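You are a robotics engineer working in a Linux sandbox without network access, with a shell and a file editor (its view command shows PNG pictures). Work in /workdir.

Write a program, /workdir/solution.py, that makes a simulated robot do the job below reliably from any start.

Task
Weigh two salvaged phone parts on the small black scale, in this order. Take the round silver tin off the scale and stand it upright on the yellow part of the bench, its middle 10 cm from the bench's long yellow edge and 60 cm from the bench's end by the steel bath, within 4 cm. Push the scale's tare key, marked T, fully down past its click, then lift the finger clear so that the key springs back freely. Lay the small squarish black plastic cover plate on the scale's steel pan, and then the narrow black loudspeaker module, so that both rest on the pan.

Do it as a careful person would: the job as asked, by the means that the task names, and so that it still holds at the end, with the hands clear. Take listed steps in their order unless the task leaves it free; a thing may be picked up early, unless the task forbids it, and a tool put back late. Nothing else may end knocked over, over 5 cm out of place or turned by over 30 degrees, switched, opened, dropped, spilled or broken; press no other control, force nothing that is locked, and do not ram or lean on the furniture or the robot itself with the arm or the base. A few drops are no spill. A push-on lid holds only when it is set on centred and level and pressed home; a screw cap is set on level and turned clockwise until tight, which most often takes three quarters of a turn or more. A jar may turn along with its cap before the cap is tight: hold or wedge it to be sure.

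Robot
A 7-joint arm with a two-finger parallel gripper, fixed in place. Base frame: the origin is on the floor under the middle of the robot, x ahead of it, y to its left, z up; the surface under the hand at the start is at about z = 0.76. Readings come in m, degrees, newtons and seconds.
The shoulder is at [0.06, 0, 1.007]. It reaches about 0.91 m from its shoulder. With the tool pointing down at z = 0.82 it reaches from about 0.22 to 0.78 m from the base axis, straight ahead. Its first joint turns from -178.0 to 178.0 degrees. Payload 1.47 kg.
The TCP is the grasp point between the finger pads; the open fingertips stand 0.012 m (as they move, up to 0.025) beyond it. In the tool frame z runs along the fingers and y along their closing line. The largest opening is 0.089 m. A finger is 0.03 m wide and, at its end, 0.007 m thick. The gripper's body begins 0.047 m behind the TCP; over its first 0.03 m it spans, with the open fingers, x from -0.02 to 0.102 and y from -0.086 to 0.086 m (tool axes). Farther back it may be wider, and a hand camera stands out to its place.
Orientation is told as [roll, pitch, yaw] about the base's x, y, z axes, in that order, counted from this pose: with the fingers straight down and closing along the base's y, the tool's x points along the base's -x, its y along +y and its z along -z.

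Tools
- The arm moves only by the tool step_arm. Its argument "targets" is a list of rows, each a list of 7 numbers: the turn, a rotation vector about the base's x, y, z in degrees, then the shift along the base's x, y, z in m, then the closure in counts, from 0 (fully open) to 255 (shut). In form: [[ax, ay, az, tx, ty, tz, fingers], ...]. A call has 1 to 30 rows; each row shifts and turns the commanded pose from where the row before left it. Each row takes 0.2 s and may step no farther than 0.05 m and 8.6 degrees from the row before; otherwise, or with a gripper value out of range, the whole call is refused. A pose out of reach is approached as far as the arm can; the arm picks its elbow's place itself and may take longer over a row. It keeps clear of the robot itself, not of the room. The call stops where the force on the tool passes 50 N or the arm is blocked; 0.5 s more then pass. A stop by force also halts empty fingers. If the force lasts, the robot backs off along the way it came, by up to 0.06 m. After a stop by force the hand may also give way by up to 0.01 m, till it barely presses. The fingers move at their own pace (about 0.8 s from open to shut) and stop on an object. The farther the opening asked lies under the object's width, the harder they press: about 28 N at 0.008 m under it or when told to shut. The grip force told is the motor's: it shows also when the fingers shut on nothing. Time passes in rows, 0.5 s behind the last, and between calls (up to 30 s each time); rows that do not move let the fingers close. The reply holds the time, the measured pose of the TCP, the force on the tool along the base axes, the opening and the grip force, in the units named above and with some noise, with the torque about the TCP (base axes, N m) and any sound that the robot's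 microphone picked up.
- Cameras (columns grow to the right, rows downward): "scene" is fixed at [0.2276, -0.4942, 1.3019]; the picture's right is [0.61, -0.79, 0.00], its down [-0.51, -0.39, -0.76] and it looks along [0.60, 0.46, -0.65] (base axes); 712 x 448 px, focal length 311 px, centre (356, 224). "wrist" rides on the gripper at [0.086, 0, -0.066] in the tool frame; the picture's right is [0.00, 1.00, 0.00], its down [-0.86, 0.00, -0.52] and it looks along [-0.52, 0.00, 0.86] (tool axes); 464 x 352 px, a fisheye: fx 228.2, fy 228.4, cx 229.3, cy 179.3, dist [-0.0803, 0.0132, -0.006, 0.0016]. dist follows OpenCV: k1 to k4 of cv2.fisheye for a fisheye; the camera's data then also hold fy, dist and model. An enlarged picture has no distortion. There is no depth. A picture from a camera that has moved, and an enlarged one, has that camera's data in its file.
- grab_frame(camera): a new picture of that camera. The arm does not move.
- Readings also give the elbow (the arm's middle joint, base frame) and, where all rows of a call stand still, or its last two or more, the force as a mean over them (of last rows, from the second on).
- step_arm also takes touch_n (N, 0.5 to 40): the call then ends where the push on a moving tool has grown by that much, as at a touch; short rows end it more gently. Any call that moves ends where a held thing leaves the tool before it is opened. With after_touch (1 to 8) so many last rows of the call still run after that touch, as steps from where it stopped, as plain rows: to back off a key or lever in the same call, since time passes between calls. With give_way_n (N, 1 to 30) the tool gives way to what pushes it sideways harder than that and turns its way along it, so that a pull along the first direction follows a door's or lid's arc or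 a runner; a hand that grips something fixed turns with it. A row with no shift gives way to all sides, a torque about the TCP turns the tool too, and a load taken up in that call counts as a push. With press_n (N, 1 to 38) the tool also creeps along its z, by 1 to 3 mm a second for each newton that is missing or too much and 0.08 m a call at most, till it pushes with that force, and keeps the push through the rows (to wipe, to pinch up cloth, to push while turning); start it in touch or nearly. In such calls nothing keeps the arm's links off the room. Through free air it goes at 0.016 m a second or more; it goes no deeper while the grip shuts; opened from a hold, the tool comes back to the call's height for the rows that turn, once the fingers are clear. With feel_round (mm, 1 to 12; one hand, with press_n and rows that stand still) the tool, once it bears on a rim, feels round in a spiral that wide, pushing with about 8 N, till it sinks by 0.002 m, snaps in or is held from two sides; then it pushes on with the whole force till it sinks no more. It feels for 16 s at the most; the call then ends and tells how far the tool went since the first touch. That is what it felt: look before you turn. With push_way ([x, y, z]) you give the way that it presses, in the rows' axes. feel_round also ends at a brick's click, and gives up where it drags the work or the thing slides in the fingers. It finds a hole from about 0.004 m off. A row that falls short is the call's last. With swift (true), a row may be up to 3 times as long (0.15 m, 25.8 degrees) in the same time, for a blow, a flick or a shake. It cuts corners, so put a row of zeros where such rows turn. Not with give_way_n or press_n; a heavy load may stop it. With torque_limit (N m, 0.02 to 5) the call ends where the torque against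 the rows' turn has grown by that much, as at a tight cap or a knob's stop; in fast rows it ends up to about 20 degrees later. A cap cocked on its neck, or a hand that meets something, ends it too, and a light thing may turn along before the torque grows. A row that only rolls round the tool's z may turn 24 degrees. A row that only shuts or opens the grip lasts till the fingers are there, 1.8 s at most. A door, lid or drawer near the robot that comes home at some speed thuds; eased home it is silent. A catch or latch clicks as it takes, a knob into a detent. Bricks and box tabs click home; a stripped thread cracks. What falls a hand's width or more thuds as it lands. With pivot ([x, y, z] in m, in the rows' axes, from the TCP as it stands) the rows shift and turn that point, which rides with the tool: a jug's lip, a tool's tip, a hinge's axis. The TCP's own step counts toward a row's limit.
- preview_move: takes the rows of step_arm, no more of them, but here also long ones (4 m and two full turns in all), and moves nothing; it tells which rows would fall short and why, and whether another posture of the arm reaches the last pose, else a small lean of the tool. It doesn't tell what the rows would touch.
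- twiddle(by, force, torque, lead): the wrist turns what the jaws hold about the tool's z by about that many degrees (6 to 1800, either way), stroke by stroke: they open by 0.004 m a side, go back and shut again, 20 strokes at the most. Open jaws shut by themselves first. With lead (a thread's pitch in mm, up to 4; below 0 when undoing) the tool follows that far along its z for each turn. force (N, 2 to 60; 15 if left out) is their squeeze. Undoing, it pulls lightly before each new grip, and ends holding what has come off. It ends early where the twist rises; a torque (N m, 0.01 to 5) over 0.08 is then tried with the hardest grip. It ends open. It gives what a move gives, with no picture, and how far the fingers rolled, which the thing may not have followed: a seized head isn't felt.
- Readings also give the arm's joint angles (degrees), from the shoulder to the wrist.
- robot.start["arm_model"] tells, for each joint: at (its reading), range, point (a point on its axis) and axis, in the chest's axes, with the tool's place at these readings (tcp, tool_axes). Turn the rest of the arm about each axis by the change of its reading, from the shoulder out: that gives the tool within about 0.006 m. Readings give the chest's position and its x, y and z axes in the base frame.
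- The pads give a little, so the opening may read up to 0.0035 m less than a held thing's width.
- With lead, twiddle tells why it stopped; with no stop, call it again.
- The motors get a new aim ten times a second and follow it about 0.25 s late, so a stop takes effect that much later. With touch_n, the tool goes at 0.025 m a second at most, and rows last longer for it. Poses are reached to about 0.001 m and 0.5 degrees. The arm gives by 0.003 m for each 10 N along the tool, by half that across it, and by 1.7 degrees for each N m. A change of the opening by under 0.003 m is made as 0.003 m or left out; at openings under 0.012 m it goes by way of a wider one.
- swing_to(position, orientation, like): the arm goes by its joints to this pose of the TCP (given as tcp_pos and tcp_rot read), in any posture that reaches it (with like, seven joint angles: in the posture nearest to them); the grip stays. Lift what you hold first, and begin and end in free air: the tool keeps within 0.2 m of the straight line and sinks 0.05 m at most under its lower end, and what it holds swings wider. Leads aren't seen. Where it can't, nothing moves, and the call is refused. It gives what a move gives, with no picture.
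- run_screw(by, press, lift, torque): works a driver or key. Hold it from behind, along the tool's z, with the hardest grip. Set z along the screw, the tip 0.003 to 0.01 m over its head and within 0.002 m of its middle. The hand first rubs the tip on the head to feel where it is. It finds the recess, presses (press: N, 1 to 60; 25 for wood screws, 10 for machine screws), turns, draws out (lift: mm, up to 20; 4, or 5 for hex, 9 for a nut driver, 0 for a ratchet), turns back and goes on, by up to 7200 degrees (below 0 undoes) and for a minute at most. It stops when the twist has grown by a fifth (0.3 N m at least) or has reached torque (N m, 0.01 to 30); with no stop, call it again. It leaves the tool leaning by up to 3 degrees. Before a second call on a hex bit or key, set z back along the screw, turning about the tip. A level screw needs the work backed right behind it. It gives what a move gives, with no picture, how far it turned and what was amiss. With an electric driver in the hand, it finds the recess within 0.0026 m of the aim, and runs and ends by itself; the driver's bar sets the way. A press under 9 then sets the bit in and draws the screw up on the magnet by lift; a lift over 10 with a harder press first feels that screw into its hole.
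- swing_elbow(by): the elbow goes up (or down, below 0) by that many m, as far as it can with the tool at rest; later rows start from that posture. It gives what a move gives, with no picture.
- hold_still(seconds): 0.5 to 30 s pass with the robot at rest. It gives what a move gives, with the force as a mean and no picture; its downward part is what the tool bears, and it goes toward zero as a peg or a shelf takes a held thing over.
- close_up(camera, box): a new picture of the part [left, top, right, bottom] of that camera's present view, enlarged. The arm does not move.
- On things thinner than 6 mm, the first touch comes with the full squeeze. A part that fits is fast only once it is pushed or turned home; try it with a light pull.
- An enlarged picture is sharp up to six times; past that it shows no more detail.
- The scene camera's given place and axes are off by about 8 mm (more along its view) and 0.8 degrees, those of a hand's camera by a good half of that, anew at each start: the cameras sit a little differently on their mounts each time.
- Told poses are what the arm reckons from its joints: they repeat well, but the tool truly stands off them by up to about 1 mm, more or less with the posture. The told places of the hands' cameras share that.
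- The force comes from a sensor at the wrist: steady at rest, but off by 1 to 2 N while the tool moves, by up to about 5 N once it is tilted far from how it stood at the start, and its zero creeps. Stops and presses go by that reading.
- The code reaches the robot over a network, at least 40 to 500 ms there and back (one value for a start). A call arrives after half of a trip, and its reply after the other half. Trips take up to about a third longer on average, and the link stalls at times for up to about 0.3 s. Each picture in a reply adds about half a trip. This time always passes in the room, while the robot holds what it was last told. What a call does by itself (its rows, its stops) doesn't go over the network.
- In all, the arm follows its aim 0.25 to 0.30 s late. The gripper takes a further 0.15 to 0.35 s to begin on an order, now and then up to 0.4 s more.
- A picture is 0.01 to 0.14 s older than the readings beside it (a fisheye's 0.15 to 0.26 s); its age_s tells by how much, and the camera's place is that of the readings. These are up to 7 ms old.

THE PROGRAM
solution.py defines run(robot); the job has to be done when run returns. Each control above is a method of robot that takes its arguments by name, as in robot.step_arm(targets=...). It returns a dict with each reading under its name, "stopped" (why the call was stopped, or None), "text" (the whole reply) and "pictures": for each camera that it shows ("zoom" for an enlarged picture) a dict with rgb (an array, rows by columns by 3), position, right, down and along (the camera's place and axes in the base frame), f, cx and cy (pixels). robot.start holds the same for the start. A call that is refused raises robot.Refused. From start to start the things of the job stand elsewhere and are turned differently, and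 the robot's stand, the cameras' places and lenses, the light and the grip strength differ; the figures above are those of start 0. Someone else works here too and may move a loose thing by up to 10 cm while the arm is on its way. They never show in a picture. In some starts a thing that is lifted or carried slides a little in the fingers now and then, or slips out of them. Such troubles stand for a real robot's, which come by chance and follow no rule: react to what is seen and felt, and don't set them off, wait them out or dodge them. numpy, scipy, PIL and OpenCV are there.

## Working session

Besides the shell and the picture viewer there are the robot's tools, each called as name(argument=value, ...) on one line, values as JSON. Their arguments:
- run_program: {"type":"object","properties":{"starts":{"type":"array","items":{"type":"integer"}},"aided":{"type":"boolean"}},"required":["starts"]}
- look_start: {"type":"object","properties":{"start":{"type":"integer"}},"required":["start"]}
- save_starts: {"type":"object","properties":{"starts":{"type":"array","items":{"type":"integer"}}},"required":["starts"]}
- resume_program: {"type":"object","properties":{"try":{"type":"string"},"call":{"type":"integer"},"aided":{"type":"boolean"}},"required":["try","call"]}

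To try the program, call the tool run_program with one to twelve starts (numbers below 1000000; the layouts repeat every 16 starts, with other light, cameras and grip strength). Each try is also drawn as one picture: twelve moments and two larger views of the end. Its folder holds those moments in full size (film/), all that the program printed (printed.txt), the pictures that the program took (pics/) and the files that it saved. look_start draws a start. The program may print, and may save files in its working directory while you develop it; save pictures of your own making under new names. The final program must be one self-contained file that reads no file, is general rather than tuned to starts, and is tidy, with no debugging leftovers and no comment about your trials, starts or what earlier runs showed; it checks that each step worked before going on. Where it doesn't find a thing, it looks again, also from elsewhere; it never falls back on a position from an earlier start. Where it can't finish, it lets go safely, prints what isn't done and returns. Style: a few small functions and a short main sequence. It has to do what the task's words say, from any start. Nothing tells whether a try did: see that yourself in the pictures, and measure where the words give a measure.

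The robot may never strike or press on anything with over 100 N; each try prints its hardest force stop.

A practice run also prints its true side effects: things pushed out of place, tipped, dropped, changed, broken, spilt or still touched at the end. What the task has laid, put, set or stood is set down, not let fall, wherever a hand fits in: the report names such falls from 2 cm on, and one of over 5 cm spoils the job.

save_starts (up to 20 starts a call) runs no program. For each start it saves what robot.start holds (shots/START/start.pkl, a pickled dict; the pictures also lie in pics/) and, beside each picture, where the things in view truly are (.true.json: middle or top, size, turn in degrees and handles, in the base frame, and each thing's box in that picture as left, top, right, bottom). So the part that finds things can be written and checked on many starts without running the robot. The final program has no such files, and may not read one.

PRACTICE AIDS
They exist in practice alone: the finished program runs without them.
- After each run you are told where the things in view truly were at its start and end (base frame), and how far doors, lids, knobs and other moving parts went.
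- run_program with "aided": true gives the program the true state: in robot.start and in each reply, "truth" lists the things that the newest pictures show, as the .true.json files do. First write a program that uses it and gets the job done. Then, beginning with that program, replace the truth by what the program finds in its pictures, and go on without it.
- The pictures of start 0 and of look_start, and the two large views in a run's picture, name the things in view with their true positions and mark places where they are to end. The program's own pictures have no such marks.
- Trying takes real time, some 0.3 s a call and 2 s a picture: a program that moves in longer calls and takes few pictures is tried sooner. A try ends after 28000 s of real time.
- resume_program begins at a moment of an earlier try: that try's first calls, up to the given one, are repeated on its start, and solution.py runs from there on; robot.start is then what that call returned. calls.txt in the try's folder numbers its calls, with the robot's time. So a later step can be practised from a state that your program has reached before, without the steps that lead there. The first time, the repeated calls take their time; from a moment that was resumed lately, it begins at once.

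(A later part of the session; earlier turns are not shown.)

```bash
cd /workdir && wc -l main.py wrap.py && sed -n 1,340p main.py
```

```text
  746 main.py
   75 wrap.py
  821 total
"""Weighs two phone parts: tin off the scale, tare, cover plate on the pan, loudspeaker on the pan.

Lengths are in m, angles in degrees. A pose is (x, y, yaw) in the base frame. A stance of the
tool is (x, y, z, yaw, lean), where lean tilts the fingers away from the wrist camera's side.
"""
from collections import namedtuple
from dataclasses import dataclass
from itertools import product

import cv2
import numpy as np
from scipy.ndimage import maximum_filter1d, uniform_filter1d
from scipy.optimize import least_squares
from scipy.spatial.transform import Rotation

BENCH_Z, PAN_Z, TRAVEL_Z = 0.76, 0.782, 0.95
YELLOW_WIDTH = 0.285
TIN_GOAL = (0.10, -0.60)
PAN_CENTRE, PAN_SIZE = (0.014, 0.0), (0.094, 0.092)
TARE_KEY, TARE_KEY_Z = (-0.049, -0.032), 0.783

SHOULDER = np.array([0.06, 0.0, 1.007])
MAX_STRETCH = 0.638
WRIST_TURN = (-8, 200)
WIDE_OPEN = 0.0887
SQUEEZE = 0.010
ATTEMPTS = 6


class Trouble(Exception):
    """A step that cannot be finished."""


# ---------------------------------------------------------------- plane geometry

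def unit(angle):
    return np.stack([np.cos(np.radians(angle)), np.sin(np.radians(angle))], -1)


def to_world(pose, points):
    pose, points = np.asarray(pose, float), np.asarray(points, float)
    return pose[..., :2] + points[..., :1] * unit(pose[..., 2]) + points[..., 1:2] * unit(pose[..., 2] + 90)


def to_local(pose, points):
    offset = np.asarray(points, float)[..., :2] - pose[:2]
    return np.stack([offset @ unit(pose[2]), offset @ unit(pose[2] + 90)], -1)


def lattice(xs, ys):
    return np.stack(np.meshgrid(xs, ys, indexing='ij'), -1)


def box(length, width, x=0.0, y=0.0):
    return np.array([[1, -1], [1, 1], [-1, 1], [-1, -1], [1, -1]]) * [length / 2, width / 2] + [x, y]


def outside(size, local):
    """Signed distance of points from a centred rectangle."""
    excess = abs(local) - np.array(size[:2]) / 2
    return np.linalg.norm(np.maximum(excess, 0), axis=-1) + np.minimum(excess.max(-1), 0)


def edges(*lines, piece=0.021):
    """Points on polylines, four to a piece, and their normals, which point to the brighter side."""
    points, normals = [], []
    for line in map(np.array, lines):
        for a, b in zip(line, line[1:]):
            length = np.linalg.norm(b - a)
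            steps = np.linspace(0.1, 0.9, 4 * int(np.ceil(length / piece)))
            points += list(a + (b - a) * steps[:, None])
            normals += [(b - a)[::-1] * [1, -1] / length] * len(steps)
    return np.array(points), np.array(normals)


# ---------------------------------------------------------------- the things

@dataclass(frozen=True, eq=False)
class Thing:
    name: str
    size: tuple
    points: np.ndarray = None
    normals: np.ndarray = None
    symmetry: int = 180
    grain: float = 0.0015
    contrast: float = 0.4


SCALE = Thing('scale', (0.13, 0.10, 0.0215),
              *edges(box(0.0174, 0.051, -0.049, 0.014)[::-1],
                     [(0.05, -0.046), (-0.033, -0.046), (-0.033, 0.046), (0.05, 0.046)], piece=0.05),
              symmetry=360, contrast=0.33)
PHONE = Thing('phone', (0.153, 0.073, 0.008), *edges(box(0.153, 0.073), piece=0.06), grain=0.003, contrast=0.5)
TIN = Thing('tin', (0.034, 0.034, 0.014), *edges(0.0154 * unit(np.arange(0, 361, 30))),
            symmetry=1, grain=0.001, contrast=0.145)
COVER = Thing('cover plate', (0.057, 0.043, 0.003), *edges(box(0.056, 0.041)), contrast=0.5)
SPEAKER = Thing('loudspeaker', (0.061, 0.022, 0.004), *edges(box(0.061, 0.0205)))
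KEY = Thing('tare key', (0.019, 0.019, TARE_KEY_Z - BENCH_Z))
FIXTURES = {Thing('bath', (0.14, 0.18, 0.12)): (0.11, -0.14),
            Thing('cable trunking', (0.20, 0.67, 0.165)): (0.432, -0.33)}

Place = namedtuple('Place', 'pose level')
Grip = namedtuple('Grip', 'turn slide lean width spare')


# ---------------------------------------------------------------- pictures

def axes(picture):
    return np.array([picture['right'], picture['down'], picture['along']])


def remount(picture, mount):
    """The picture with its camera shifted and turned by a correction given in the camera's axes."""
    right, down, along = Rotation.from_rotvec(mount[3:]).as_matrix() @ axes(picture)
    return dict(picture, position=picture['position'] + mount[:3] @ axes(picture),
                right=right, down=down, along=along)


def rays(picture, xy, z):
    return (np.concatenate([xy, np.full_like(xy[..., :1], z)], -1) - picture['position']) @ axes(picture).T


def colours(picture, xy, z):
    """What a picture shows at a grid of points on a level plane; NaN out of view and behind the fingers."""
    x, y, depth = np.moveaxis(rays(picture, xy, z), -1, 0)
    if picture.get('model') == 'fisheye':
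        radius = np.hypot(x, y) + 1e-9
        angle = np.arctan2(radius, depth)
        zoom = angle * np.polyval([*picture['dist'][::-1], 1], angle ** 2) / radius
        hidden = (angle > 1.05) | ((y * zoom > 0.2) & (abs(x * zoom) > 0.38)) | (y * zoom > 0.55)
    else:
        zoom, hidden = 1 / np.maximum(depth, 0.01), depth < 0.01
    column = np.where(hidden, -9, picture['cx'] + picture['f'] * x * zoom)
    row = picture['cy'] + picture.get('fy', picture['f']) * y * zoom
    return cv2.remap(picture['rgb'].astype('f'), column.astype('f'), row.astype('f'), cv2.INTER_LINEAR,
                     borderValue=[np.nan] * 3)


def yellowness(picture, xy):
    red, green, blue = np.moveaxis(colours(picture, xy, BENCH_Z), -1, 0)
    return (red + green - 2 * blue) / (red + green + 60)


def front_edge(pictures, yaws):
    """The yellow strip's near edge as a pose whose x runs across the bench, and how clear it is."""
    grid = lattice(np.arange(0.15, 1.0, 0.005), np.arange(-0.9, 0.9, 0.02))
    strip = round(YELLOW_WIDTH / 0.005)
    best = 0.0, None
    for yaw in yaws:
        yellow = np.hstack([yellowness(picture, to_world((0, 0, yaw), grid)) for picture in pictures])
        rise = np.nansum(np.clip(yellow[4:] - yellow[:-4], -0.2, 0.2), 1) * 0.02
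        rise = uniform_filter1d(rise, 3)
        score = np.sqrt(np.maximum(rise[:-strip], 0) * np.maximum(-rise[strip:], 0))
        if score.max() > best[0]:
            best = score.max(), np.array([*grid[score.argmax() + 2, 0, 0] * unit(yaw), yaw])
    return best


def left_end(picture, edge):
    """How far along the front edge the yellow stops, and how clearly."""
    grid = lattice(np.arange(0.01, 0.036, 0.005), np.arange(0, 1.5, 0.004))
    yellow = np.median(yellowness(picture, to_world(edge, grid)), 0)
    bands = np.lib.stride_tricks.sliding_window_view(yellow, 30)
    drop = np.nan_to_num(bands[:, :12].mean(1) - (bands[:, 12:].mean(1) + bands[:, 12:].max(1)) / 2)
    return drop.max(), grid[0, drop.argmax() + 12, 1]


def is_plain(grey, window=(19, 19)):
    """Where a picture is as even as the paste in the tin."""
    return cv2.blur(grey ** 2, window) - cv2.blur(grey, window) ** 2 < 0.11 ** 2


def match(picture, thing, z, places, allowed):
    """The pose on a lattice of places at which the thing's outline has most contrast, and that contrast."""
    across = thing.normals * 1.6 * thing.grain
    pieces = np.stack([thing.points + across, thing.points - across], 1).reshape(-1, 4, 2, 2)
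    pad, size = int(np.linalg.norm(pieces, axis=-1).max() / thing.grain) + 2, len(places)
    steps = np.arange(-pad, size + pad) * thing.grain
    grey = np.log(colours(picture, places[0, 0] + lattice(steps, steps), z).mean(-1) + 8)
    grey = cv2.GaussianBlur(grey, (3, 3), 0)
    if thing is TIN:
        allowed = allowed & is_plain(np.nan_to_num(grey))[pad:-pad, pad:-pad]

    def shifted(offset):
        return grey[offset[0]:offset[0] + size, offset[1]:offset[1] + size]

    best = 0.0, None
    for yaw in range(0, thing.symmetry, 5):
        offsets = np.rint(to_world((0, 0, yaw), pieces) / thing.grain).astype(int) + pad
        contrasts = [sum(shifted(light) - shifted(dark) for light, dark in piece) / 4 for piece in offsets]
        score = np.nan_to_num(np.exp(np.log(np.maximum(contrasts, 0.02)).mean(0))) * allowed
        if score.max() > best[0]:
            best = score.max(), np.array([*places.reshape(-1, 2)[score.argmax()], yaw])
    return best


def edge_points(picture, thing, pose, z):
    """Where the brightness rises most steeply across the outline."""
    steps = np.linspace(-2.4, 2.4, 41) * thing.grain
    lines = to_world(pose, thing.points[:, None] + thing.normals[:, None] * steps[:, None])
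    grey = np.nan_to_num(colours(picture, lines, z).mean(-1))
    rise = np.gradient(cv2.GaussianBlur(grey, (11, 1), 0, borderType=cv2.BORDER_REPLICATE), axis=1)
    weight = np.maximum(rise - 0.6 * rise.max(1, keepdims=True), 1e-9)
    return (lines * weight[..., None]).sum(1) / weight.sum(1)[:, None]


def misfit(pose, thing, found):
    return ((to_local(pose, found) - thing.points) * thing.normals).sum(1) / thing.grain


def refine(picture, thing, pose, z):
    """The pose fitted to the edges in the picture, and the share of the outline that they bear out."""
    for _ in range(2):
        fit = least_squares(misfit, pose, args=(thing, edge_points(picture, thing, pose, z)),
                            x_scale=[0.001, 0.001, 1], loss='soft_l1', f_scale=0.4)
        pose = fit.x
    return pose, np.mean(abs(fit.fun) < max(1.3, 0.002 / thing.grain))


def fit_mount(views):
    """The camera correction that makes several views of the scale agree, and the misfit that remains."""
    z = BENCH_Z + SCALE.size[2]
    sights = [rays(picture, edge_points(picture, SCALE, pose, z), z) for picture, pose in views]
    spread = np.array([0.005, 0.005, 0.008, 0.01, 0.01, 0.01])

    def errors(unknown):
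        parts = [unknown[3:] / spread * 0.3]
        for (picture, _), sight in zip(views, sights):
            camera = remount(picture, unknown[3:])
            ways = sight @ axes(camera)
            found = camera['position'] + ways * (z - camera['position'][2]) / ways[:, 2:]
            parts.append(misfit(unknown[:3], SCALE, found))
        return np.concatenate(parts)

    fit = least_squares(errors, np.r_[views[-1][1], np.zeros(6)], x_scale=[0.001, 0.001, 1, *spread],
                        loss='soft_l1', f_scale=0.4)
    return fit.x[3:], np.quantile(abs(fit.fun), 0.8)


# ---------------------------------------------------------------- the arm

def azimuth(xy):
    return np.degrees(np.arctan2(xy[..., 1], xy[..., 0] - SHOULDER[0]))


def wrist_turn(xy, yaw):
    """How far the last joint stands from its stop."""
    return (azimuth(xy) - yaw + 70) % 360 - 70


def stretch(stance):
    """The distance from shoulder to wrist that a stance takes."""
    lean = unit(stance[..., 4])
    tool = np.concatenate([unit(stance[..., 3]) * lean[..., 1:], -lean[..., :1]], -1)
    wrist = stance[..., :3] - 0.247 * tool - SHOULDER
    return np.hypot(np.linalg.norm(np.cross(wrist, tool), axis=-1) - 0.076, (wrist * tool).sum(-1))


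def within_reach(stance):
    """The stance, drawn in towards the robot as far as need be."""
    stance = np.array(stance, float)
    while stretch(stance) > MAX_STRETCH:
        stance[:2] -= 0.005 * unit(azimuth(stance))
    return stance


def fingertips(opening):
    """How far the fingertips stand beyond the TCP."""
    return np.sqrt(0.055 ** 2 - (opening / 2 - 0.009) ** 2) - 0.030


class Arm:
    def __init__(self, robot):
        self.robot, self.state = robot, robot.start
        self.opening = WIDE_OPEN
        self.mount = np.zeros(6)

    @property
    def stance(self):
        _, pitch, yaw = self.state['tcp_rot']
        return np.array([*self.state['tcp_pos'], yaw, -pitch])

    @property
    def holding(self):
        return self.state['opening'] > self.opening + 0.002

    def step(self, rows, **stops):
        """Runs rows of turn and shift; tells whether they ran to their end."""
        fingers = int(np.clip(round(255 * (1 - self.opening / WIDE_OPEN)), 0, 255))
        for first in range(0, len(rows), 30):
            targets = [[*map(float, row), fingers] for row in rows[first:first + 30]]
            self.state = self.robot.step_arm(targets=targets, **stops)
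            if self.state['stopped']:
                return False
        return True

    def follow(self, path, pace=0.03, **stops):
        """Moves through stances, at most pace a row; tells whether the last one was reached."""
        path = np.vstack([self.stance, path])
        path[:, 3] = np.unwrap(azimuth(path), period=360) - wrist_turn(path, path[:, 3])
        legs = np.diff(path, axis=0)
        length = np.maximum(np.linalg.norm(legs[:, :3], axis=1) / pace, np.linalg.norm(legs[:, 3:], axis=1) / 7)
        marks = np.r_[0, np.cumsum(length + 1e-6)]
        even = np.linspace(0, marks[-1], int(marks[-1]) + 2)
        points = np.column_stack([np.interp(even, marks, column) for column in path.T])
        attitudes = Rotation.concatenate([Rotation.from_euler('xyz', self.state['tcp_rot'], degrees=True),
                                          Rotation.from_euler('yz', points[1:, [4, 3]] * [-1, 1], degrees=True)])
        turns = (attitudes[1:] * attitudes[:-1].inv()).as_rotvec(degrees=True)
        done = self.step([*np.hstack([turns, np.diff(points[:, :3], axis=0)]), np.zeros(6)], **stops)
        return done and np.linalg.norm(self.stance[:3] - path[-1, :3]) < 0.005

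    def rise(self, height, pace=0.01, **stops):
        count = int(np.ceil(abs(height) / pace))
        return self.step([[0, 0, 0, 0, 0, height / count]] * count, **stops)

    def jaws(self, opening):
        self.opening = opening
        self.step([np.zeros(6)])

    def push(self):
        """The upward force on the tool at rest."""
        self.state = self.robot.hold_still(seconds=0.5)
        return self.state['contact_force'][2]

    def withdraw(self, z=TRAVEL_Z):
        """Takes the hand up out of the work."""
        if self.stance[2] < z - 0.045:
            self.rise(0.04)
        x, y, now, yaw, lean = self.stance
        if now < z - 0.005:
            self.follow(within_reach([x, y, z, yaw, lean]))

    def square_up(self, way):
        """Swings the arm, high above the bench, to face this way with the elbow up."""
        self.withdraw(1.05)
        self.state = self.robot.swing_to(position=[*map(float, SHOULDER[:2] + 0.45 * unit(way)), 1.05],
                                         orientation=[0, 0, float(way) - 25], like=[float(way), 10, 0, 100, 0, 70, -155])

    def hover(self, xy, yaw, z=TRAVEL_Z, lean=0):
        """Opens the hand above xy, or as near to it and to yaw as the arm easily gets."""
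```

```bash
cd /workdir && sed -n 341,760p main.py; cat wrap.py; cat build.sh; cat tv.py
```

```text
        yaw = azimuth(xy) - np.clip(wrist_turn(xy, yaw), 12, WRIST_TURN[1])
        stance = within_reach([*xy[:2], z, yaw, lean])
        self.opening = WIDE_OPEN
        if abs(self.state['joint angles'][2]) > 50 or not self.follow(stance):
            self.square_up(azimuth(self.stance))
            if not self.follow(stance):
                raise Trouble('the arm is blocked')

    def look(self):
        return remount(self.robot.grab_frame(camera='wrist')['pictures']['wrist'], self.mount)


# ---------------------------------------------------------------- what stands where

class Bench:
    """The bench's frame (x from the yellow edge to the back, y to the left) and the places of the things."""

    def __init__(self, frame):
        self.frame = frame
        self.places = {}

    def pan(self):
        pose = self.places[SCALE].pose
        return np.array([*to_world(pose, PAN_CENTRE), pose[2]])

    def viewpoints(self):
        """Points along the middle of the yellow strip, from left to right, as far as the arm gets."""
        ahead = to_local(self.frame, SHOULDER)[1]
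        return [to_world(self.frame, (0.15, ahead + y)) for y in np.arange(0.5, -0.6, -0.2)]

    def gaps(self, xy, level, *but):
        """Distances of points from the things that stand higher than level, and the tops of those things."""
        others = [(thing, place) for thing, place in self.places.items()
                  if thing not in but and place.level + thing.size[2] > level]
        return (np.stack([outside(thing.size, to_local(place.pose, xy)) for thing, place in others], -1),
                np.array([place.level + thing.size[2] for thing, place in others]))

    def could_hold(self, thing, xy, level):
        """Whether the thing's middle could lie at these points of this level."""
        depth = to_local(self.frame, xy)[..., 0]
        possible = (depth > 0) & (depth < YELLOW_WIDTH + 0.1)
        if level == PAN_Z:
            possible &= outside(SCALE.size, to_local(self.places[SCALE].pose, xy)) < 0
        for other, place in self.places.items():
            if other is not thing and place.level == level and other.size[1] > thing.size[1]:
                possible &= outside(other.size, to_local(place.pose, xy)) > 0.005
        return possible

    def note(self, thing, pose, level=BENCH_Z):
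        self.places[thing] = Place(np.array([*pose[:2], self.frame[2] if thing is TIN else pose[2]]), level)
        if thing is SCALE:
            self.note(KEY, [*to_world(pose, TARE_KEY), pose[2]])

    def notice(self, picture, thing, centre, radius):
        """Notes the thing's place if the picture shows it around centre; tells whether it does."""
        steps = np.arange(-radius, radius, thing.grain)
        places = centre[:2] + lattice(steps, steps)
        weighable = SCALE in self.places and thing not in (SCALE, PHONE)
        best = thing.contrast
        for level in (BENCH_Z, PAN_Z)[:1 + weighable]:
            allowed, z = self.could_hold(thing, places, level), level + thing.size[2]
            contrast, pose = match(picture, thing, z, places, allowed) if allowed.any() else (0, None)
            if contrast > best:
                pose, borne_out = refine(picture, thing, pose, z)
                if borne_out > 0.75:
                    best = contrast
                    self.note(thing, pose, level)
        return best > thing.contrast


def find_bench(arm):
    """Looks round for the yellow strip."""
    pictures = list(arm.robot.start['pictures'].values())
    ahead = azimuth(arm.stance)
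    for turn in (0, -50, -100, 50, 100):
        arm.square_up(np.clip(ahead + turn, -150, 150))
        pictures.append(arm.look())
        clearness, frame = front_edge(pictures, range(-180, 180, 3))
        if clearness > 0.08:
            return Bench(frame)
    raise Trouble('the bench was not found')


def find(arm, bench, thing):
    """Finds a thing from straight above: where it was last seen, from other sides, then all along the bench."""
    ahead = bench.frame[2]
    views = [(bench.places[thing].pose, ahead + turn) for turn in (0, -70, -140)] if thing in bench.places else []
    views += [(xy, ahead + turn) for turn in (0, -90) for xy in bench.viewpoints()]
    for xy, yaw in views:
        for _ in range(3):
            arm.hover(xy, yaw)
            picture = arm.look()
            if thing is not SCALE:
                bench.notice(picture, SCALE, bench.places[SCALE].pose, 0.02)
            if not bench.notice(picture, thing, xy, 0.15):
                break
            seen = bench.places[thing].pose
            if np.linalg.norm(seen[:2] - xy[:2]) < 0.03:
                return bench.places[thing]
            xy = seen
    raise Trouble(f'the {thing.name} was not found')


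def calibrate(arm, bench):
    """Works out how the wrist camera truly sits, from views of the scale."""
    for _ in range(3):
        pose, views = find(arm, bench, SCALE).pose, []
        for x, y, z, turn in ((0, -0.09, 0.97, 25), (0, 0.04, 0.97, -75), (-0.02, 0, 0.89, -75),
                              (-0.02, -0.03, 0.89, 25), (0, 0.03, 0.93, -20)):
            arm.hover(to_world(pose, (x, y)), bench.frame[2] + turn, z)
            picture = arm.look()
            if bench.notice(picture, SCALE, pose, 0.03):
                views.append((picture, bench.places[SCALE].pose))
        arm.withdraw()
        if len(views) >= 4:
            mount, error = fit_mount(views)
            if error < 0.6:
                arm.mount = arm.mount + mount
                return
    raise Trouble('the views of the scale do not agree')


def survey(arm, bench):
    """Notes the loose things, and sets the bench's frame on its corner by the bath."""
    pictures, wanted = [], (PHONE, COVER, SPEAKER)
    for xy in bench.viewpoints():
        arm.hover(xy, bench.frame[2], 1.0)
        pictures.append(arm.look())
        for thing in wanted:
            bench.notice(pictures[-1], thing, xy, 0.16)
        if len(pictures) > 2 and all(thing in bench.places for thing in wanted):
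            break
    _, edge = front_edge(pictures, bench.frame[2] + np.arange(-5, 5, 0.25))
    for along, lean in ((0.7, 15), (0.9, 25), (0.5, 10)):
        xy = to_world(edge, (0.03, along))
        arm.hover(xy, azimuth(xy) - 15, 1.05, lean)
        clearness, end = left_end(arm.look(), edge)
        if clearness > 0.08:
            bench.frame = np.array([*to_world(edge, (0, end)), edge[2]])
            for fixture, local in FIXTURES.items():
                bench.note(fixture, [*to_world(bench.frame, local), edge[2]])
            return
    raise Trouble("the bench's end was not found")


# ---------------------------------------------------------------- planning

def hand(lean, opening):
    """The TCP, then points on the hand's outline, from the spot on the surface that the fingertips pinch."""
    tip, half = fingertips(opening), opening / 2
    points = [(0, 0, 0)]
    for side in (-1, 1):
        points += [(x, side * (half + out), tip - up) for x in np.linspace(-0.015, 0.015, 5)
                   for out, up in ((0, 0), (0.007, 0), (0.009, 0.01), (0.012, 0.02))]
        points += [(x, side * y, z) for x, y, z in (
            (0.02, half + 0.03, -0.02), (-0.02, half + 0.03, -0.02), (0.02, 0.088, -0.05), (-0.02, 0.088, -0.05),
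            (0.115, 0.025, -0.04), (0.115, 0.025, -0.1), (0.07, 0.025, -0.045), (-0.065, 0.03, -0.07))]
    x, y, z = np.array(points).T
    cos, sin = unit(lean)
    ahead, up = z * sin - x * cos, -x * sin - z * cos
    return np.column_stack([ahead - tip * sin + 0.0006 * lean, y, up + tip * cos + 0.015 * sin])


def pinch_frames(grip, poses):
    """Where and at which yaw the fingertips pinch a thing that has these poses."""
    yaw = poses[..., 2:] + grip.turn
    return np.concatenate([poses[..., :2] + grip.slide * unit(yaw[..., 0]), yaw], -1)


def stances(frames, level, lean, opening):
    """The stances that set the fingertips on this level at these frames."""
    tcp = hand(lean, opening)[0]
    yaw = frames[..., 2:]
    return np.concatenate([to_world(frames, tcp), 0 * yaw + level + tcp[2], yaw, 0 * yaw + lean], -1)


def awkwardness(bench, thing, grip, poses, level):
    """The cost of having the hand round a thing at each of these poses: want of room and of reach."""
    frames, points = pinch_frames(grip, poses), hand(grip.lean, grip.width + grip.spare)
    gaps, tops = bench.gaps(to_world(frames[:, None], points), level, thing)
    room = np.maximum(gaps, level + points[:, 2:] - tops).min((1, 2))
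    above = stances(frames, max(level + 0.04, PAN_Z + 0.01), grip.lean, grip.width)
    turn = wrist_turn(above, above[:, 3])
    excess = stretch(above) - MAX_STRETCH
    impossible = (excess > 0.005) | (turn < WRIST_TURN[0]) | (turn > WRIST_TURN[1])
    return (100 * impossible + 1000 * np.maximum(0.006 - room, 0) + 300 * np.maximum(excess + 0.003, 0)
            + abs(turn - 60) / 200 + np.maximum(10 - turn, 0) / 10)


def plan(bench, thing, spots, spot_costs, level):
    """The best grip on a thing, and the spot to set it down on with that grip."""
    place, options = bench.places[thing], []
    for turn, share, lean, spare in product((0, 90, 180, 270), (0, -0.13, 0.13, -0.26, 0.26),
                                            range(0, 19, 3), (0.012, 0.007)):
        length, width = thing.size[:2] if turn % 180 == 0 else thing.size[1::-1]
        if share == 0 or thing is not TIN:
            grip = Grip(turn, share * length, lean, width, spare)
            cost = 8 * abs(share) + lean / 15 + 2 * (spare < 0.01) + 60 * (width - thing.size[1])
            options.append((cost + awkwardness(bench, thing, grip, place.pose[None], place.level)[0], grip))
    best = np.inf, None, None
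    for cost, grip in sorted(options):
        if cost > best[0]:
            break
        costs = cost + spot_costs + awkwardness(bench, thing, grip._replace(spare=0.007), spots, level)
        if costs.min() < best[0]:
            best = costs.min(), grip, spots[costs.argmin()]
    if best[0] > 100:
        raise Trouble(f'the {thing.name} is out of reach')
    return best[1:]


def route(bench, thing, grip, start, end):
    """A low way for a held thing from frame to frame that keeps off the other things and the bench's edge."""
    t = np.linspace(0, 1, 9 + int(np.linalg.norm(end[:2] - start[:2]) / 0.008))
    bends = np.array([np.interp(t, np.linspace(0, 1, 5), [0, *offsets, 0])
                      for offsets in product(0.06 * np.sinh(np.linspace(-1.5, 1.5, 15)), repeat=3)])
    heading = np.degrees(np.arctan2(*(end - start)[1::-1]))
    xy = start[:2] + t[:, None] * (end - start)[:2] + bends[..., None] * unit(heading + 90)
    turn = np.interp(t, [0.15, 0.85], [wrist_turn(start, start[2]), wrist_turn(end, end[2])])
    frames = np.dstack([xy, azimuth(xy) - turn])

    gaps, _ = bench.gaps(xy, BENCH_Z, thing, SCALE, KEY)
    depth = to_local(bench.frame, xy)[..., 0]
    risk = (np.clip(1 - gaps / 0.04, 0, 1) ** 2).sum(-1)
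    risk += np.maximum(1 - depth / 0.045, 0) * 3 + np.maximum(depth - 0.19, 0) * 20
    risk += 100 * np.maximum(stretch(stances(frames, PAN_Z, grip.lean, grip.width)) - MAX_STRETCH, 0)
    legs = np.linalg.norm(np.diff(xy, axis=1), axis=-1)
    frames = frames[(legs * (1 + 10 * risk[:, 1:])).sum(1).argmin()]

    load = to_world((-grip.slide, 0, -grip.turn), thing.points)
    points = np.vstack([hand(grip.lean, grip.width), np.c_[load, np.zeros(len(load))]])
    gaps, tops = bench.gaps(to_world(frames[:, None], points), BENCH_Z, thing)
    floor = np.where(gaps < 0.008, tops - points[:, 2:], BENCH_Z + 0.006).max((1, 2))
    path = stances(frames, 0.005, grip.lean, grip.width)
    path[:, 2] += maximum_filter1d(floor, 3)
    return path


def tin_spots(bench):
    """Poses near the tin's goal, and their costs: the nearer and the freer the better."""
    offsets = lattice(*[np.linspace(-0.016, 0.016, 9)] * 2).reshape(-1, 2)
    xy = to_world(bench.frame, TIN_GOAL + offsets)
    room = bench.gaps(xy, BENCH_Z, TIN)[0].min(-1)
    costs = 100 * np.linalg.norm(offsets, axis=1) + 300 * np.maximum(0.04 - room, 0)
    poses = [np.c_[xy, np.full(len(xy), bench.frame[2] + turn)] for turn in (0, 90, 180, 270)]
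    return np.vstack(poses), np.tile(costs - costs.min(), 4), BENCH_Z


def pan_margins(bench, thing, poses):
    """How far a part at these poses keeps inside the pan's rim, and off the other things."""
    outline = np.vstack([box(*thing.size[:2]), thing.points])
    points = to_world(poses[..., None, :], outline)
    return (-outside(PAN_SIZE, to_local(bench.pan(), points)).max(-1),
            bench.gaps(points, PAN_Z, thing)[0].min((-1, -2)))


def corner_distance(bench, poses):
    """How far the cover plate at these poses lies from the pan's near left corner."""
    corners = to_local(bench.pan(), to_world(poses[..., None, :], box(*COVER.size[:2])))
    return np.linalg.norm(corners - np.array(PAN_SIZE) * [-0.5, 0.5], axis=-1).min(-1)


def pan_spots(bench, thing):
    """Poses on the pan and their costs. The cover plate takes a corner, to leave room for the loudspeaker."""
    pan = bench.pan()
    xy = to_world(pan, lattice(*[np.arange(-0.036, 0.037, 0.002)] * 2).reshape(-1, 2))
    poses = np.vstack([np.c_[xy, np.full(len(xy), pan[2] + turn)] for turn in (0, 90, 180, 270)])
    rim, room = pan_margins(bench, thing, poses)
    costs = 1000 * np.maximum(0.004 - rim, 0) + 1000 * np.maximum(0.005 - room, 0)
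    costs += 300 * corner_distance(bench, poses) if thing is COVER else -100 * np.minimum(rim, room)
    return poses[rim > 0], costs[rim > 0] - costs.min(), PAN_Z


def spots_for(bench, thing):
    return tin_spots(bench) if thing is TIN else pan_spots(bench, thing)


def is_home(bench, thing):
    pose, level = bench.places[thing]
    if thing is TIN:
        return level == BENCH_Z and np.linalg.norm(to_local(bench.frame, pose) - TIN_GOAL) < 0.028
    rim, room = pan_margins(bench, thing, pose)
    leaves_room = thing is SPEAKER or SPEAKER in bench.places and bench.places[SPEAKER].level == PAN_Z \
        or corner_distance(bench, pose) < 0.012
    return level == PAN_Z and rim > -0.002 and room > -0.001 and leaves_room


# ---------------------------------------------------------------- the steps

def pick(arm, bench, thing, grip):
    """Takes a last look from close by, feels for the surface and grips; tells whether the thing is held."""
    planned, level = bench.places[thing]
    opening = grip.width + grip.spare
    low = stances(pinch_frames(grip, planned), level, grip.lean, opening)
    arm.hover(low, low[3], lean=grip.lean)
    arm.opening = min(grip.width + 0.03, WIDE_OPEN)
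    if not arm.follow(low + [0, 0, 0.04, 0, 0], pace=0.02) or not bench.notice(arm.look(), thing, planned, 0.015):
        return False
    pose = bench.places[thing].pose
    pose[2] = planned[2] + (pose[2] - planned[2] + 90) % 180 - 90
    if np.linalg.norm(pose[:2] - planned[:2]) > 0.006 or abs(pose[2] - planned[2]) > 8:
        return False

    low = stances(pinch_frames(grip, pose), level, grip.lean, opening)
    arm.jaws(opening)
    arm.follow(low + [0, 0, 0.025, 0, 0], pace=0.01)
    if not arm.follow(low + [0, 0, 0.006, 0, 0], pace=0.003, touch_n=3):
        return False
    arm.rise(-0.011, pace=0.001, touch_n=2)
    if arm.stance[2] > low[2] + 0.0026:
        return False
    arm.rise(0.002 if thing is TIN else 0.7 * (fingertips(grip.width) - fingertips(opening)))
    arm.jaws(grip.width - SQUEEZE)
    if arm.holding and arm.state['opening'] < grip.width + 0.003:
        return True
    arm.jaws(opening)
    return False


def set_down(arm, bench, thing, grip, spot, level):
    """Carries the held thing to the spot and lowers it until it touches; lets go wherever that ends."""
    start, end = pinch_frames(grip, bench.places[thing].pose), pinch_frames(grip, spot)
    path = route(bench, thing, grip, start, end)
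    arrived = arm.rise(0.005) and arm.follow(path, pace=0.01) and arm.holding
    if arrived:
        arm.follow(stances(end, level + 0.006, grip.lean, grip.width), pace=0.003, touch_n=3)
    bench.note(thing, [*arm.stance[:2], spot[2]], level)
    let_go(arm)


def let_go(arm):
    """Lowers what is held until it rests, and opens the fingers a little."""
    if arm.holding and arm.state['grip_force'] > 5:
        arm.rise(-0.05, pace=0.001, touch_n=2)
        arm.rise(0.0005)
        arm.jaws(min(arm.state['opening'] + 0.007, WIDE_OPEN))


def bring(arm, bench, thing):
    """Moves a thing to its goal, again and again if need be, until a picture shows it there."""
    find(arm, bench, thing)
    for _ in range(ATTEMPTS):
        if is_home(bench, thing):
            return
        spots, costs, level = spots_for(bench, thing)
        grip, spot = plan(bench, thing, spots, costs, level)
        if pick(arm, bench, thing, grip):
            set_down(arm, bench, thing, grip, spot, level)
        arm.withdraw()
        find(arm, bench, thing)
    if not is_home(bench, thing):
        raise Trouble(f'the {thing.name} did not get to its place')


def tare(arm, bench):
    """Pushes the T key down with the shut fingers until it has clicked and bottomed out, then lifts them."""
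    for _ in range(3):
        scale = find(arm, bench, SCALE).pose
        key = to_world(scale, np.add(TARE_KEY, (-0.004, 0)))
        yaw = min(scale[2] + np.arange(0, 360, 90), key=lambda a: abs(wrist_turn(key, a) - 58))
        choices = [stances(np.array([*key, yaw]), TARE_KEY_Z, lean, 0) for lean in range(15)]
        on_key = min(choices, key=lambda stance: max(stretch(stance + [0, 0, 0.04, 0, 0]), MAX_STRETCH))
        arm.jaws(0)
        arm.follow(on_key + [0, 0, 0.04, 0, 0], pace=0.02)
        arm.follow(on_key + [0, 0, 0.003, 0, 0], pace=0.004, touch_n=3)
        idle, clicked, force = arm.push(), False, 0
        for depth in (0.005, 0.001, 0.001, 0.001, 0.001):
            arm.rise(-depth, pace=0.0007)
            clicked |= 'click' in arm.state['text']
            force = arm.push() - idle
            clicked |= 'click' in arm.state['text']
            if force > (4 if clicked else 8):
                break
        arm.withdraw()
        if clicked and force > 4:
            return
    raise Trouble('the tare key did not click')


def explore(arm):
    bench = find_bench(arm)
    calibrate(arm, bench)
    survey(arm, bench)
    bench.note(TIN, bench.pan(), PAN_Z)
    return bench


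def run(robot):
    arm = Arm(robot)
    to_do = ['stand the tin on the bench', 'tare the scale', 'lay the cover plate on the pan',
             'lay the loudspeaker on the pan']
    try:
        bench = explore(arm)
        bring(arm, bench, TIN)
        to_do.pop(0)
        tare(arm, bench)
        to_do.pop(0)
        bring(arm, bench, COVER)
        to_do.pop(0)
        bring(arm, bench, SPEAKER)
        bring(arm, bench, COVER)
        print('Done.')
    except (Trouble, robot.Refused) as reason:
        print(f'Stopped, because {reason}. Not done: {"; ".join(to_do)}.')
        let_go(arm)
        arm.withdraw()


# ======== development logging ========
import pickle, traceback, time, builtins
np.set_printoptions(precision=4, suppress=True, linewidth=200)
_run = run
_NAMES = {'tin': ('solder paste tin', 0), 'cover plate': ('main board cover', 11.5), 'loudspeaker': ('loudspeaker module', 84.6),
          'phone': ('red phone', 90), 'scale': ('parts scale', 90)}
_G = dict(f=None, truth={}, log=[], brief=[], n=0)
def _w(*a): print(*a, file=_G['f'], flush=True)
def _b(*a): _G['brief'].append(' '.join(map(str, a))); _w('##', *a)
class _Proxy:
    def __init__(s, r): s.r = r; s.start = r.start; s.Refused = r.Refused
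    def __getattr__(s, k):
        def call(**kw):
            L = getattr(s.r, k)(**kw); _G['n'] += 1
            if 'truth' in L and k in ('grab_frame', 'close_up'): _G['truth'] = {t['name']: t for t in L['truth']}
            if k in ('grab_frame', 'close_up'):
                _G['log'].append(dict(n=_G['n'], pic=list(L['pictures'].values())[0], truth=L.get('truth'), mount=_G['arm'].mount.copy()))
                _w(_G['n'], 'LOOK')
            else:
                extra = [l[:150] for l in L['text'].split('\n') if not l.startswith(('t:', 'tcp_', 'contact', 'ft_', 'opening', 'grip_f', 'joint', 'elbow', 'chest', 'mean f', 'stopped in'))]
                st = L['stopped'] and L['stopped'].replace('the force on the tool changed by as much as was asked', 'TOUCH').split(';')[0][:60]
                _w(_G['n'], k[:5], len(kw.get('targets', [])), {a: b for a, b in kw.items() if a == 'touch_n'} or '', L['t'], L['tcp_pos'], L['tcp_rot'], 'F', L['contact_force'], 'o', L['opening'], L['grip_force'], 'j', [round(j) for j in L['joint angles']], st or '', extra or '')
                if st and 'TOUCH' not in st: _b('STOP', _G['n'], st)
                if any('heard' not in e or 'thud' in e for e in extra): _b('TEXT', _G['n'], str(extra)[:70])
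                _G['t'] = L['t']
            return L
        return call
def _patch():
    g = globals()
    om, orf, on, oi = match, refine, Bench.notice, Arm.__init__
    seen = []
    def m(*a):
        r = om(*a); seen.append(round(float(r[0]), 2)); return r
    def rf(*a):
        r = orf(*a); seen.append(f'b{r[1]:.2f}'); return r
    def n(self, pic, thing, centre, radius):
        seen.clear(); r = on(self, pic, thing, centre, radius); err = ''
        t = _G['truth'].get(_NAMES[thing.name][0])
        if r and t:
            p = self.places[thing].pose; d = (p[:2] - t['centre'][:2]) * 1000
            err = f"err {d.round(1)} {(p[2] - t['yaw'] - _NAMES[thing.name][1] + 90) % 180 - 90:.1f} z {t['foot_top_z']} tilt {t['tilt']}"
            if np.linalg.norm(d) > 12: _b('WRONG', _G['n'], thing.name, seen, err)
        _w('   see', thing.name, radius, r, seen, self.places[thing] if r else '', err)
        _G['bench'] = self
        return r
    def init(self, robot): oi(self, robot); _G['arm'] = self
    g['match'], g['refine'], Bench.notice, Arm.__init__ = m, rf, n, init
    def logged(name, show, brief=False):
        f = g[name]
        def w(*a, **k):
            t0 = time.process_time(); _w('>>', name); r = f(*a, **k)
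            (_b if brief else _w)(name, show(a, r), f'cpu{time.process_time() - t0:.1f}' if not brief else ''); return r
        g[name] = w
    logged('fit_mount', lambda a, r: f'{(r[0][:3] * 1000).round(1)} {np.degrees(r[0][3:]).round(1)} {r[1]:.2f} n={len(a[0])}')
    logged('front_edge', lambda a, r: r)
    logged('left_end', lambda a, r: r)
    logged('survey', lambda a, r: f"scale at {(to_local(a[1].frame, a[1].places[SCALE].pose) * 1000).round()} {a[1].places[SCALE].pose[2] - a[1].frame[2]:.1f} {[t.name[:3] for t in (PHONE, COVER, SPEAKER) if t not in a[1].places] or ''}", True)
    logged('plan', lambda a, r: f'{a[1].name} {r[0]} spot {to_local(a[0].pan() if a[1] is not TIN else a[0].frame, r[1])} {r[1][2]:.0f}')
    logged('pick', lambda a, r: f'{a[2].name[:3]} {int(r)} w{a[3].width * 1000:.0f} l{a[3].lean} s{a[3].slide * 1000:.0f}', True)
    logged('route', lambda a, r: f'\n{(np.c_[to_local(a[0].frame, r), r[:, 2]] * 1000).round()[::3].T}')
    logged('set_down', lambda a, r: '')
    logged('is_home', lambda a, r: f'{a[1].name} {r} ' + (str(to_local(a[0].frame, a[0].places[TIN].pose)) if a[1] is TIN else str(pan_margins(a[0], a[1], a[0].places[a[1]].pose))))
    logged('tare', lambda a, r: '')
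_patch()
def run(robot):
    _G.update(f=open('trace.txt', 'w'), truth={}, log=[], brief=[], n=0)
    try:
        _run(_Proxy(robot))
    except Exception:
        traceback.print_exc(); _w(traceback.format_exc())
    finally:
        pickle.dump(_G['log'], open('log.pkl', 'wb'))
        print(' | '.join(_G['brief'])[:700], 't', _G.get('t'))
cat main.py wrap.py > solution.py && python -c "import solution"
import sys,re
t=open(sys.argv[1]+'/trace.txt').read()
if '-j' not in sys.argv: t=re.sub(r' j \[[^\]]*\]','',t)
t=t.replace('the force on the tool changed by as much a','TOUCH').replace(', ',',').replace("'",'').replace('Place(pose=array(','').replace('stopped in ','')
t=re.sub(r' +',' ',t)
L=[l[:190] for l in t.split('\n') if not l.startswith('>>') and not (l.startswith('## STOP') )]
nums=[int(a) for a in sys.argv[2:] if a.isdigit()]
if nums:
    cur=0;out=[]
    for l in L:
        m=re.match(r'(\d+) ',l)
        if m: cur=int(m.group(1))
        if nums[0]<=cur<=nums[1]: out.append(l)
    L=out
print('\n'.join(L))
```

```bash
cd /workdir && for s in 24 30 18 22 23 26 19 25; do echo "== $s"; grep -n "## " runs/010_start$s/trace.txt | cut -c1-150; done
```

```text
== 24
53:## survey scale at [ 102. -376.] -1.0  
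73:## pick tin 1 w34 l6 s0 
135:## pick cov 1 w43 l6 s0 
144:## STOP 79 stopped in row 12: the held thing left the tool
171:## pick cov 1 w43 l6 s0 
213:## pick lou 1 w22 l0 s0 
== 30
74:## survey scale at [  97. -382.] 0.0  
94:## pick tin 1 w34 l6 s0 
152:## pick cov 1 w43 l9 s0 
161:## STOP 89 stopped in row 6: the held thing left the tool
189:## pick cov 0 w43 l9 s0 
215:## pick cov 1 w43 l9 s0 
257:## pick lou 1 w22 l0 s0 
== 18
51:## survey scale at [ 102. -371.] 0.2  
71:## pick tin 1 w34 l0 s0 
123:## pick cov 0 w43 l0 s0 
149:## pick cov 1 w43 l0 s0 
158:## STOP 82 stopped in row 6: the held thing left the tool
181:## pick cov 1 w43 l0 s0 
223:## pick lou 1 w22 l0 s0 
== 22
51:## survey scale at [  97. -380.] 0.1  
71:## pick tin 1 w34 l0 s0 
127:## pick cov 1 w43 l0 s0 
136:## STOP 71 stopped in row 26: the held thing left the tool
159:## pick cov 1 w43 l0 s0 
201:## pick lou 1 w22 l0 s0 
== 23
52:## survey scale at [ 105. -381.] 0.2  
72:## pick tin 1 w34 l0 s0 
124:## pick cov 0 w43 l0 s0 
150:## pick cov 1 w43 l0 s0 
193:## pick lou 1 w22 l0 s0 
== 26
51:## survey scale at [  96. -372.] 0.1  
71:## pick tin 1 w34 l6 s0 
125:## pick cov 0 w43 l6 s0 
151:## pick cov 1 w43 l6 s0 
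193:## pick lou 1 w22 l0 s0 
== 19
51:## survey scale at [ 101. -373.] 0.2  
71:## pick tin 1 w34 l0 s0 
127:## pick cov 1 w43 l0 s0 
163:## pick lou 0 w61 l18 s-6 
189:## pick lou 1 w22 l0 s0 
== 25
53:## survey scale at [  93. -370.] 0.6  
73:## pick tin 1 w34 l0 s0 
131:## pick cov 1 w43 l0 s0 
173:## pick lou 1 w22 l9 s0 
```

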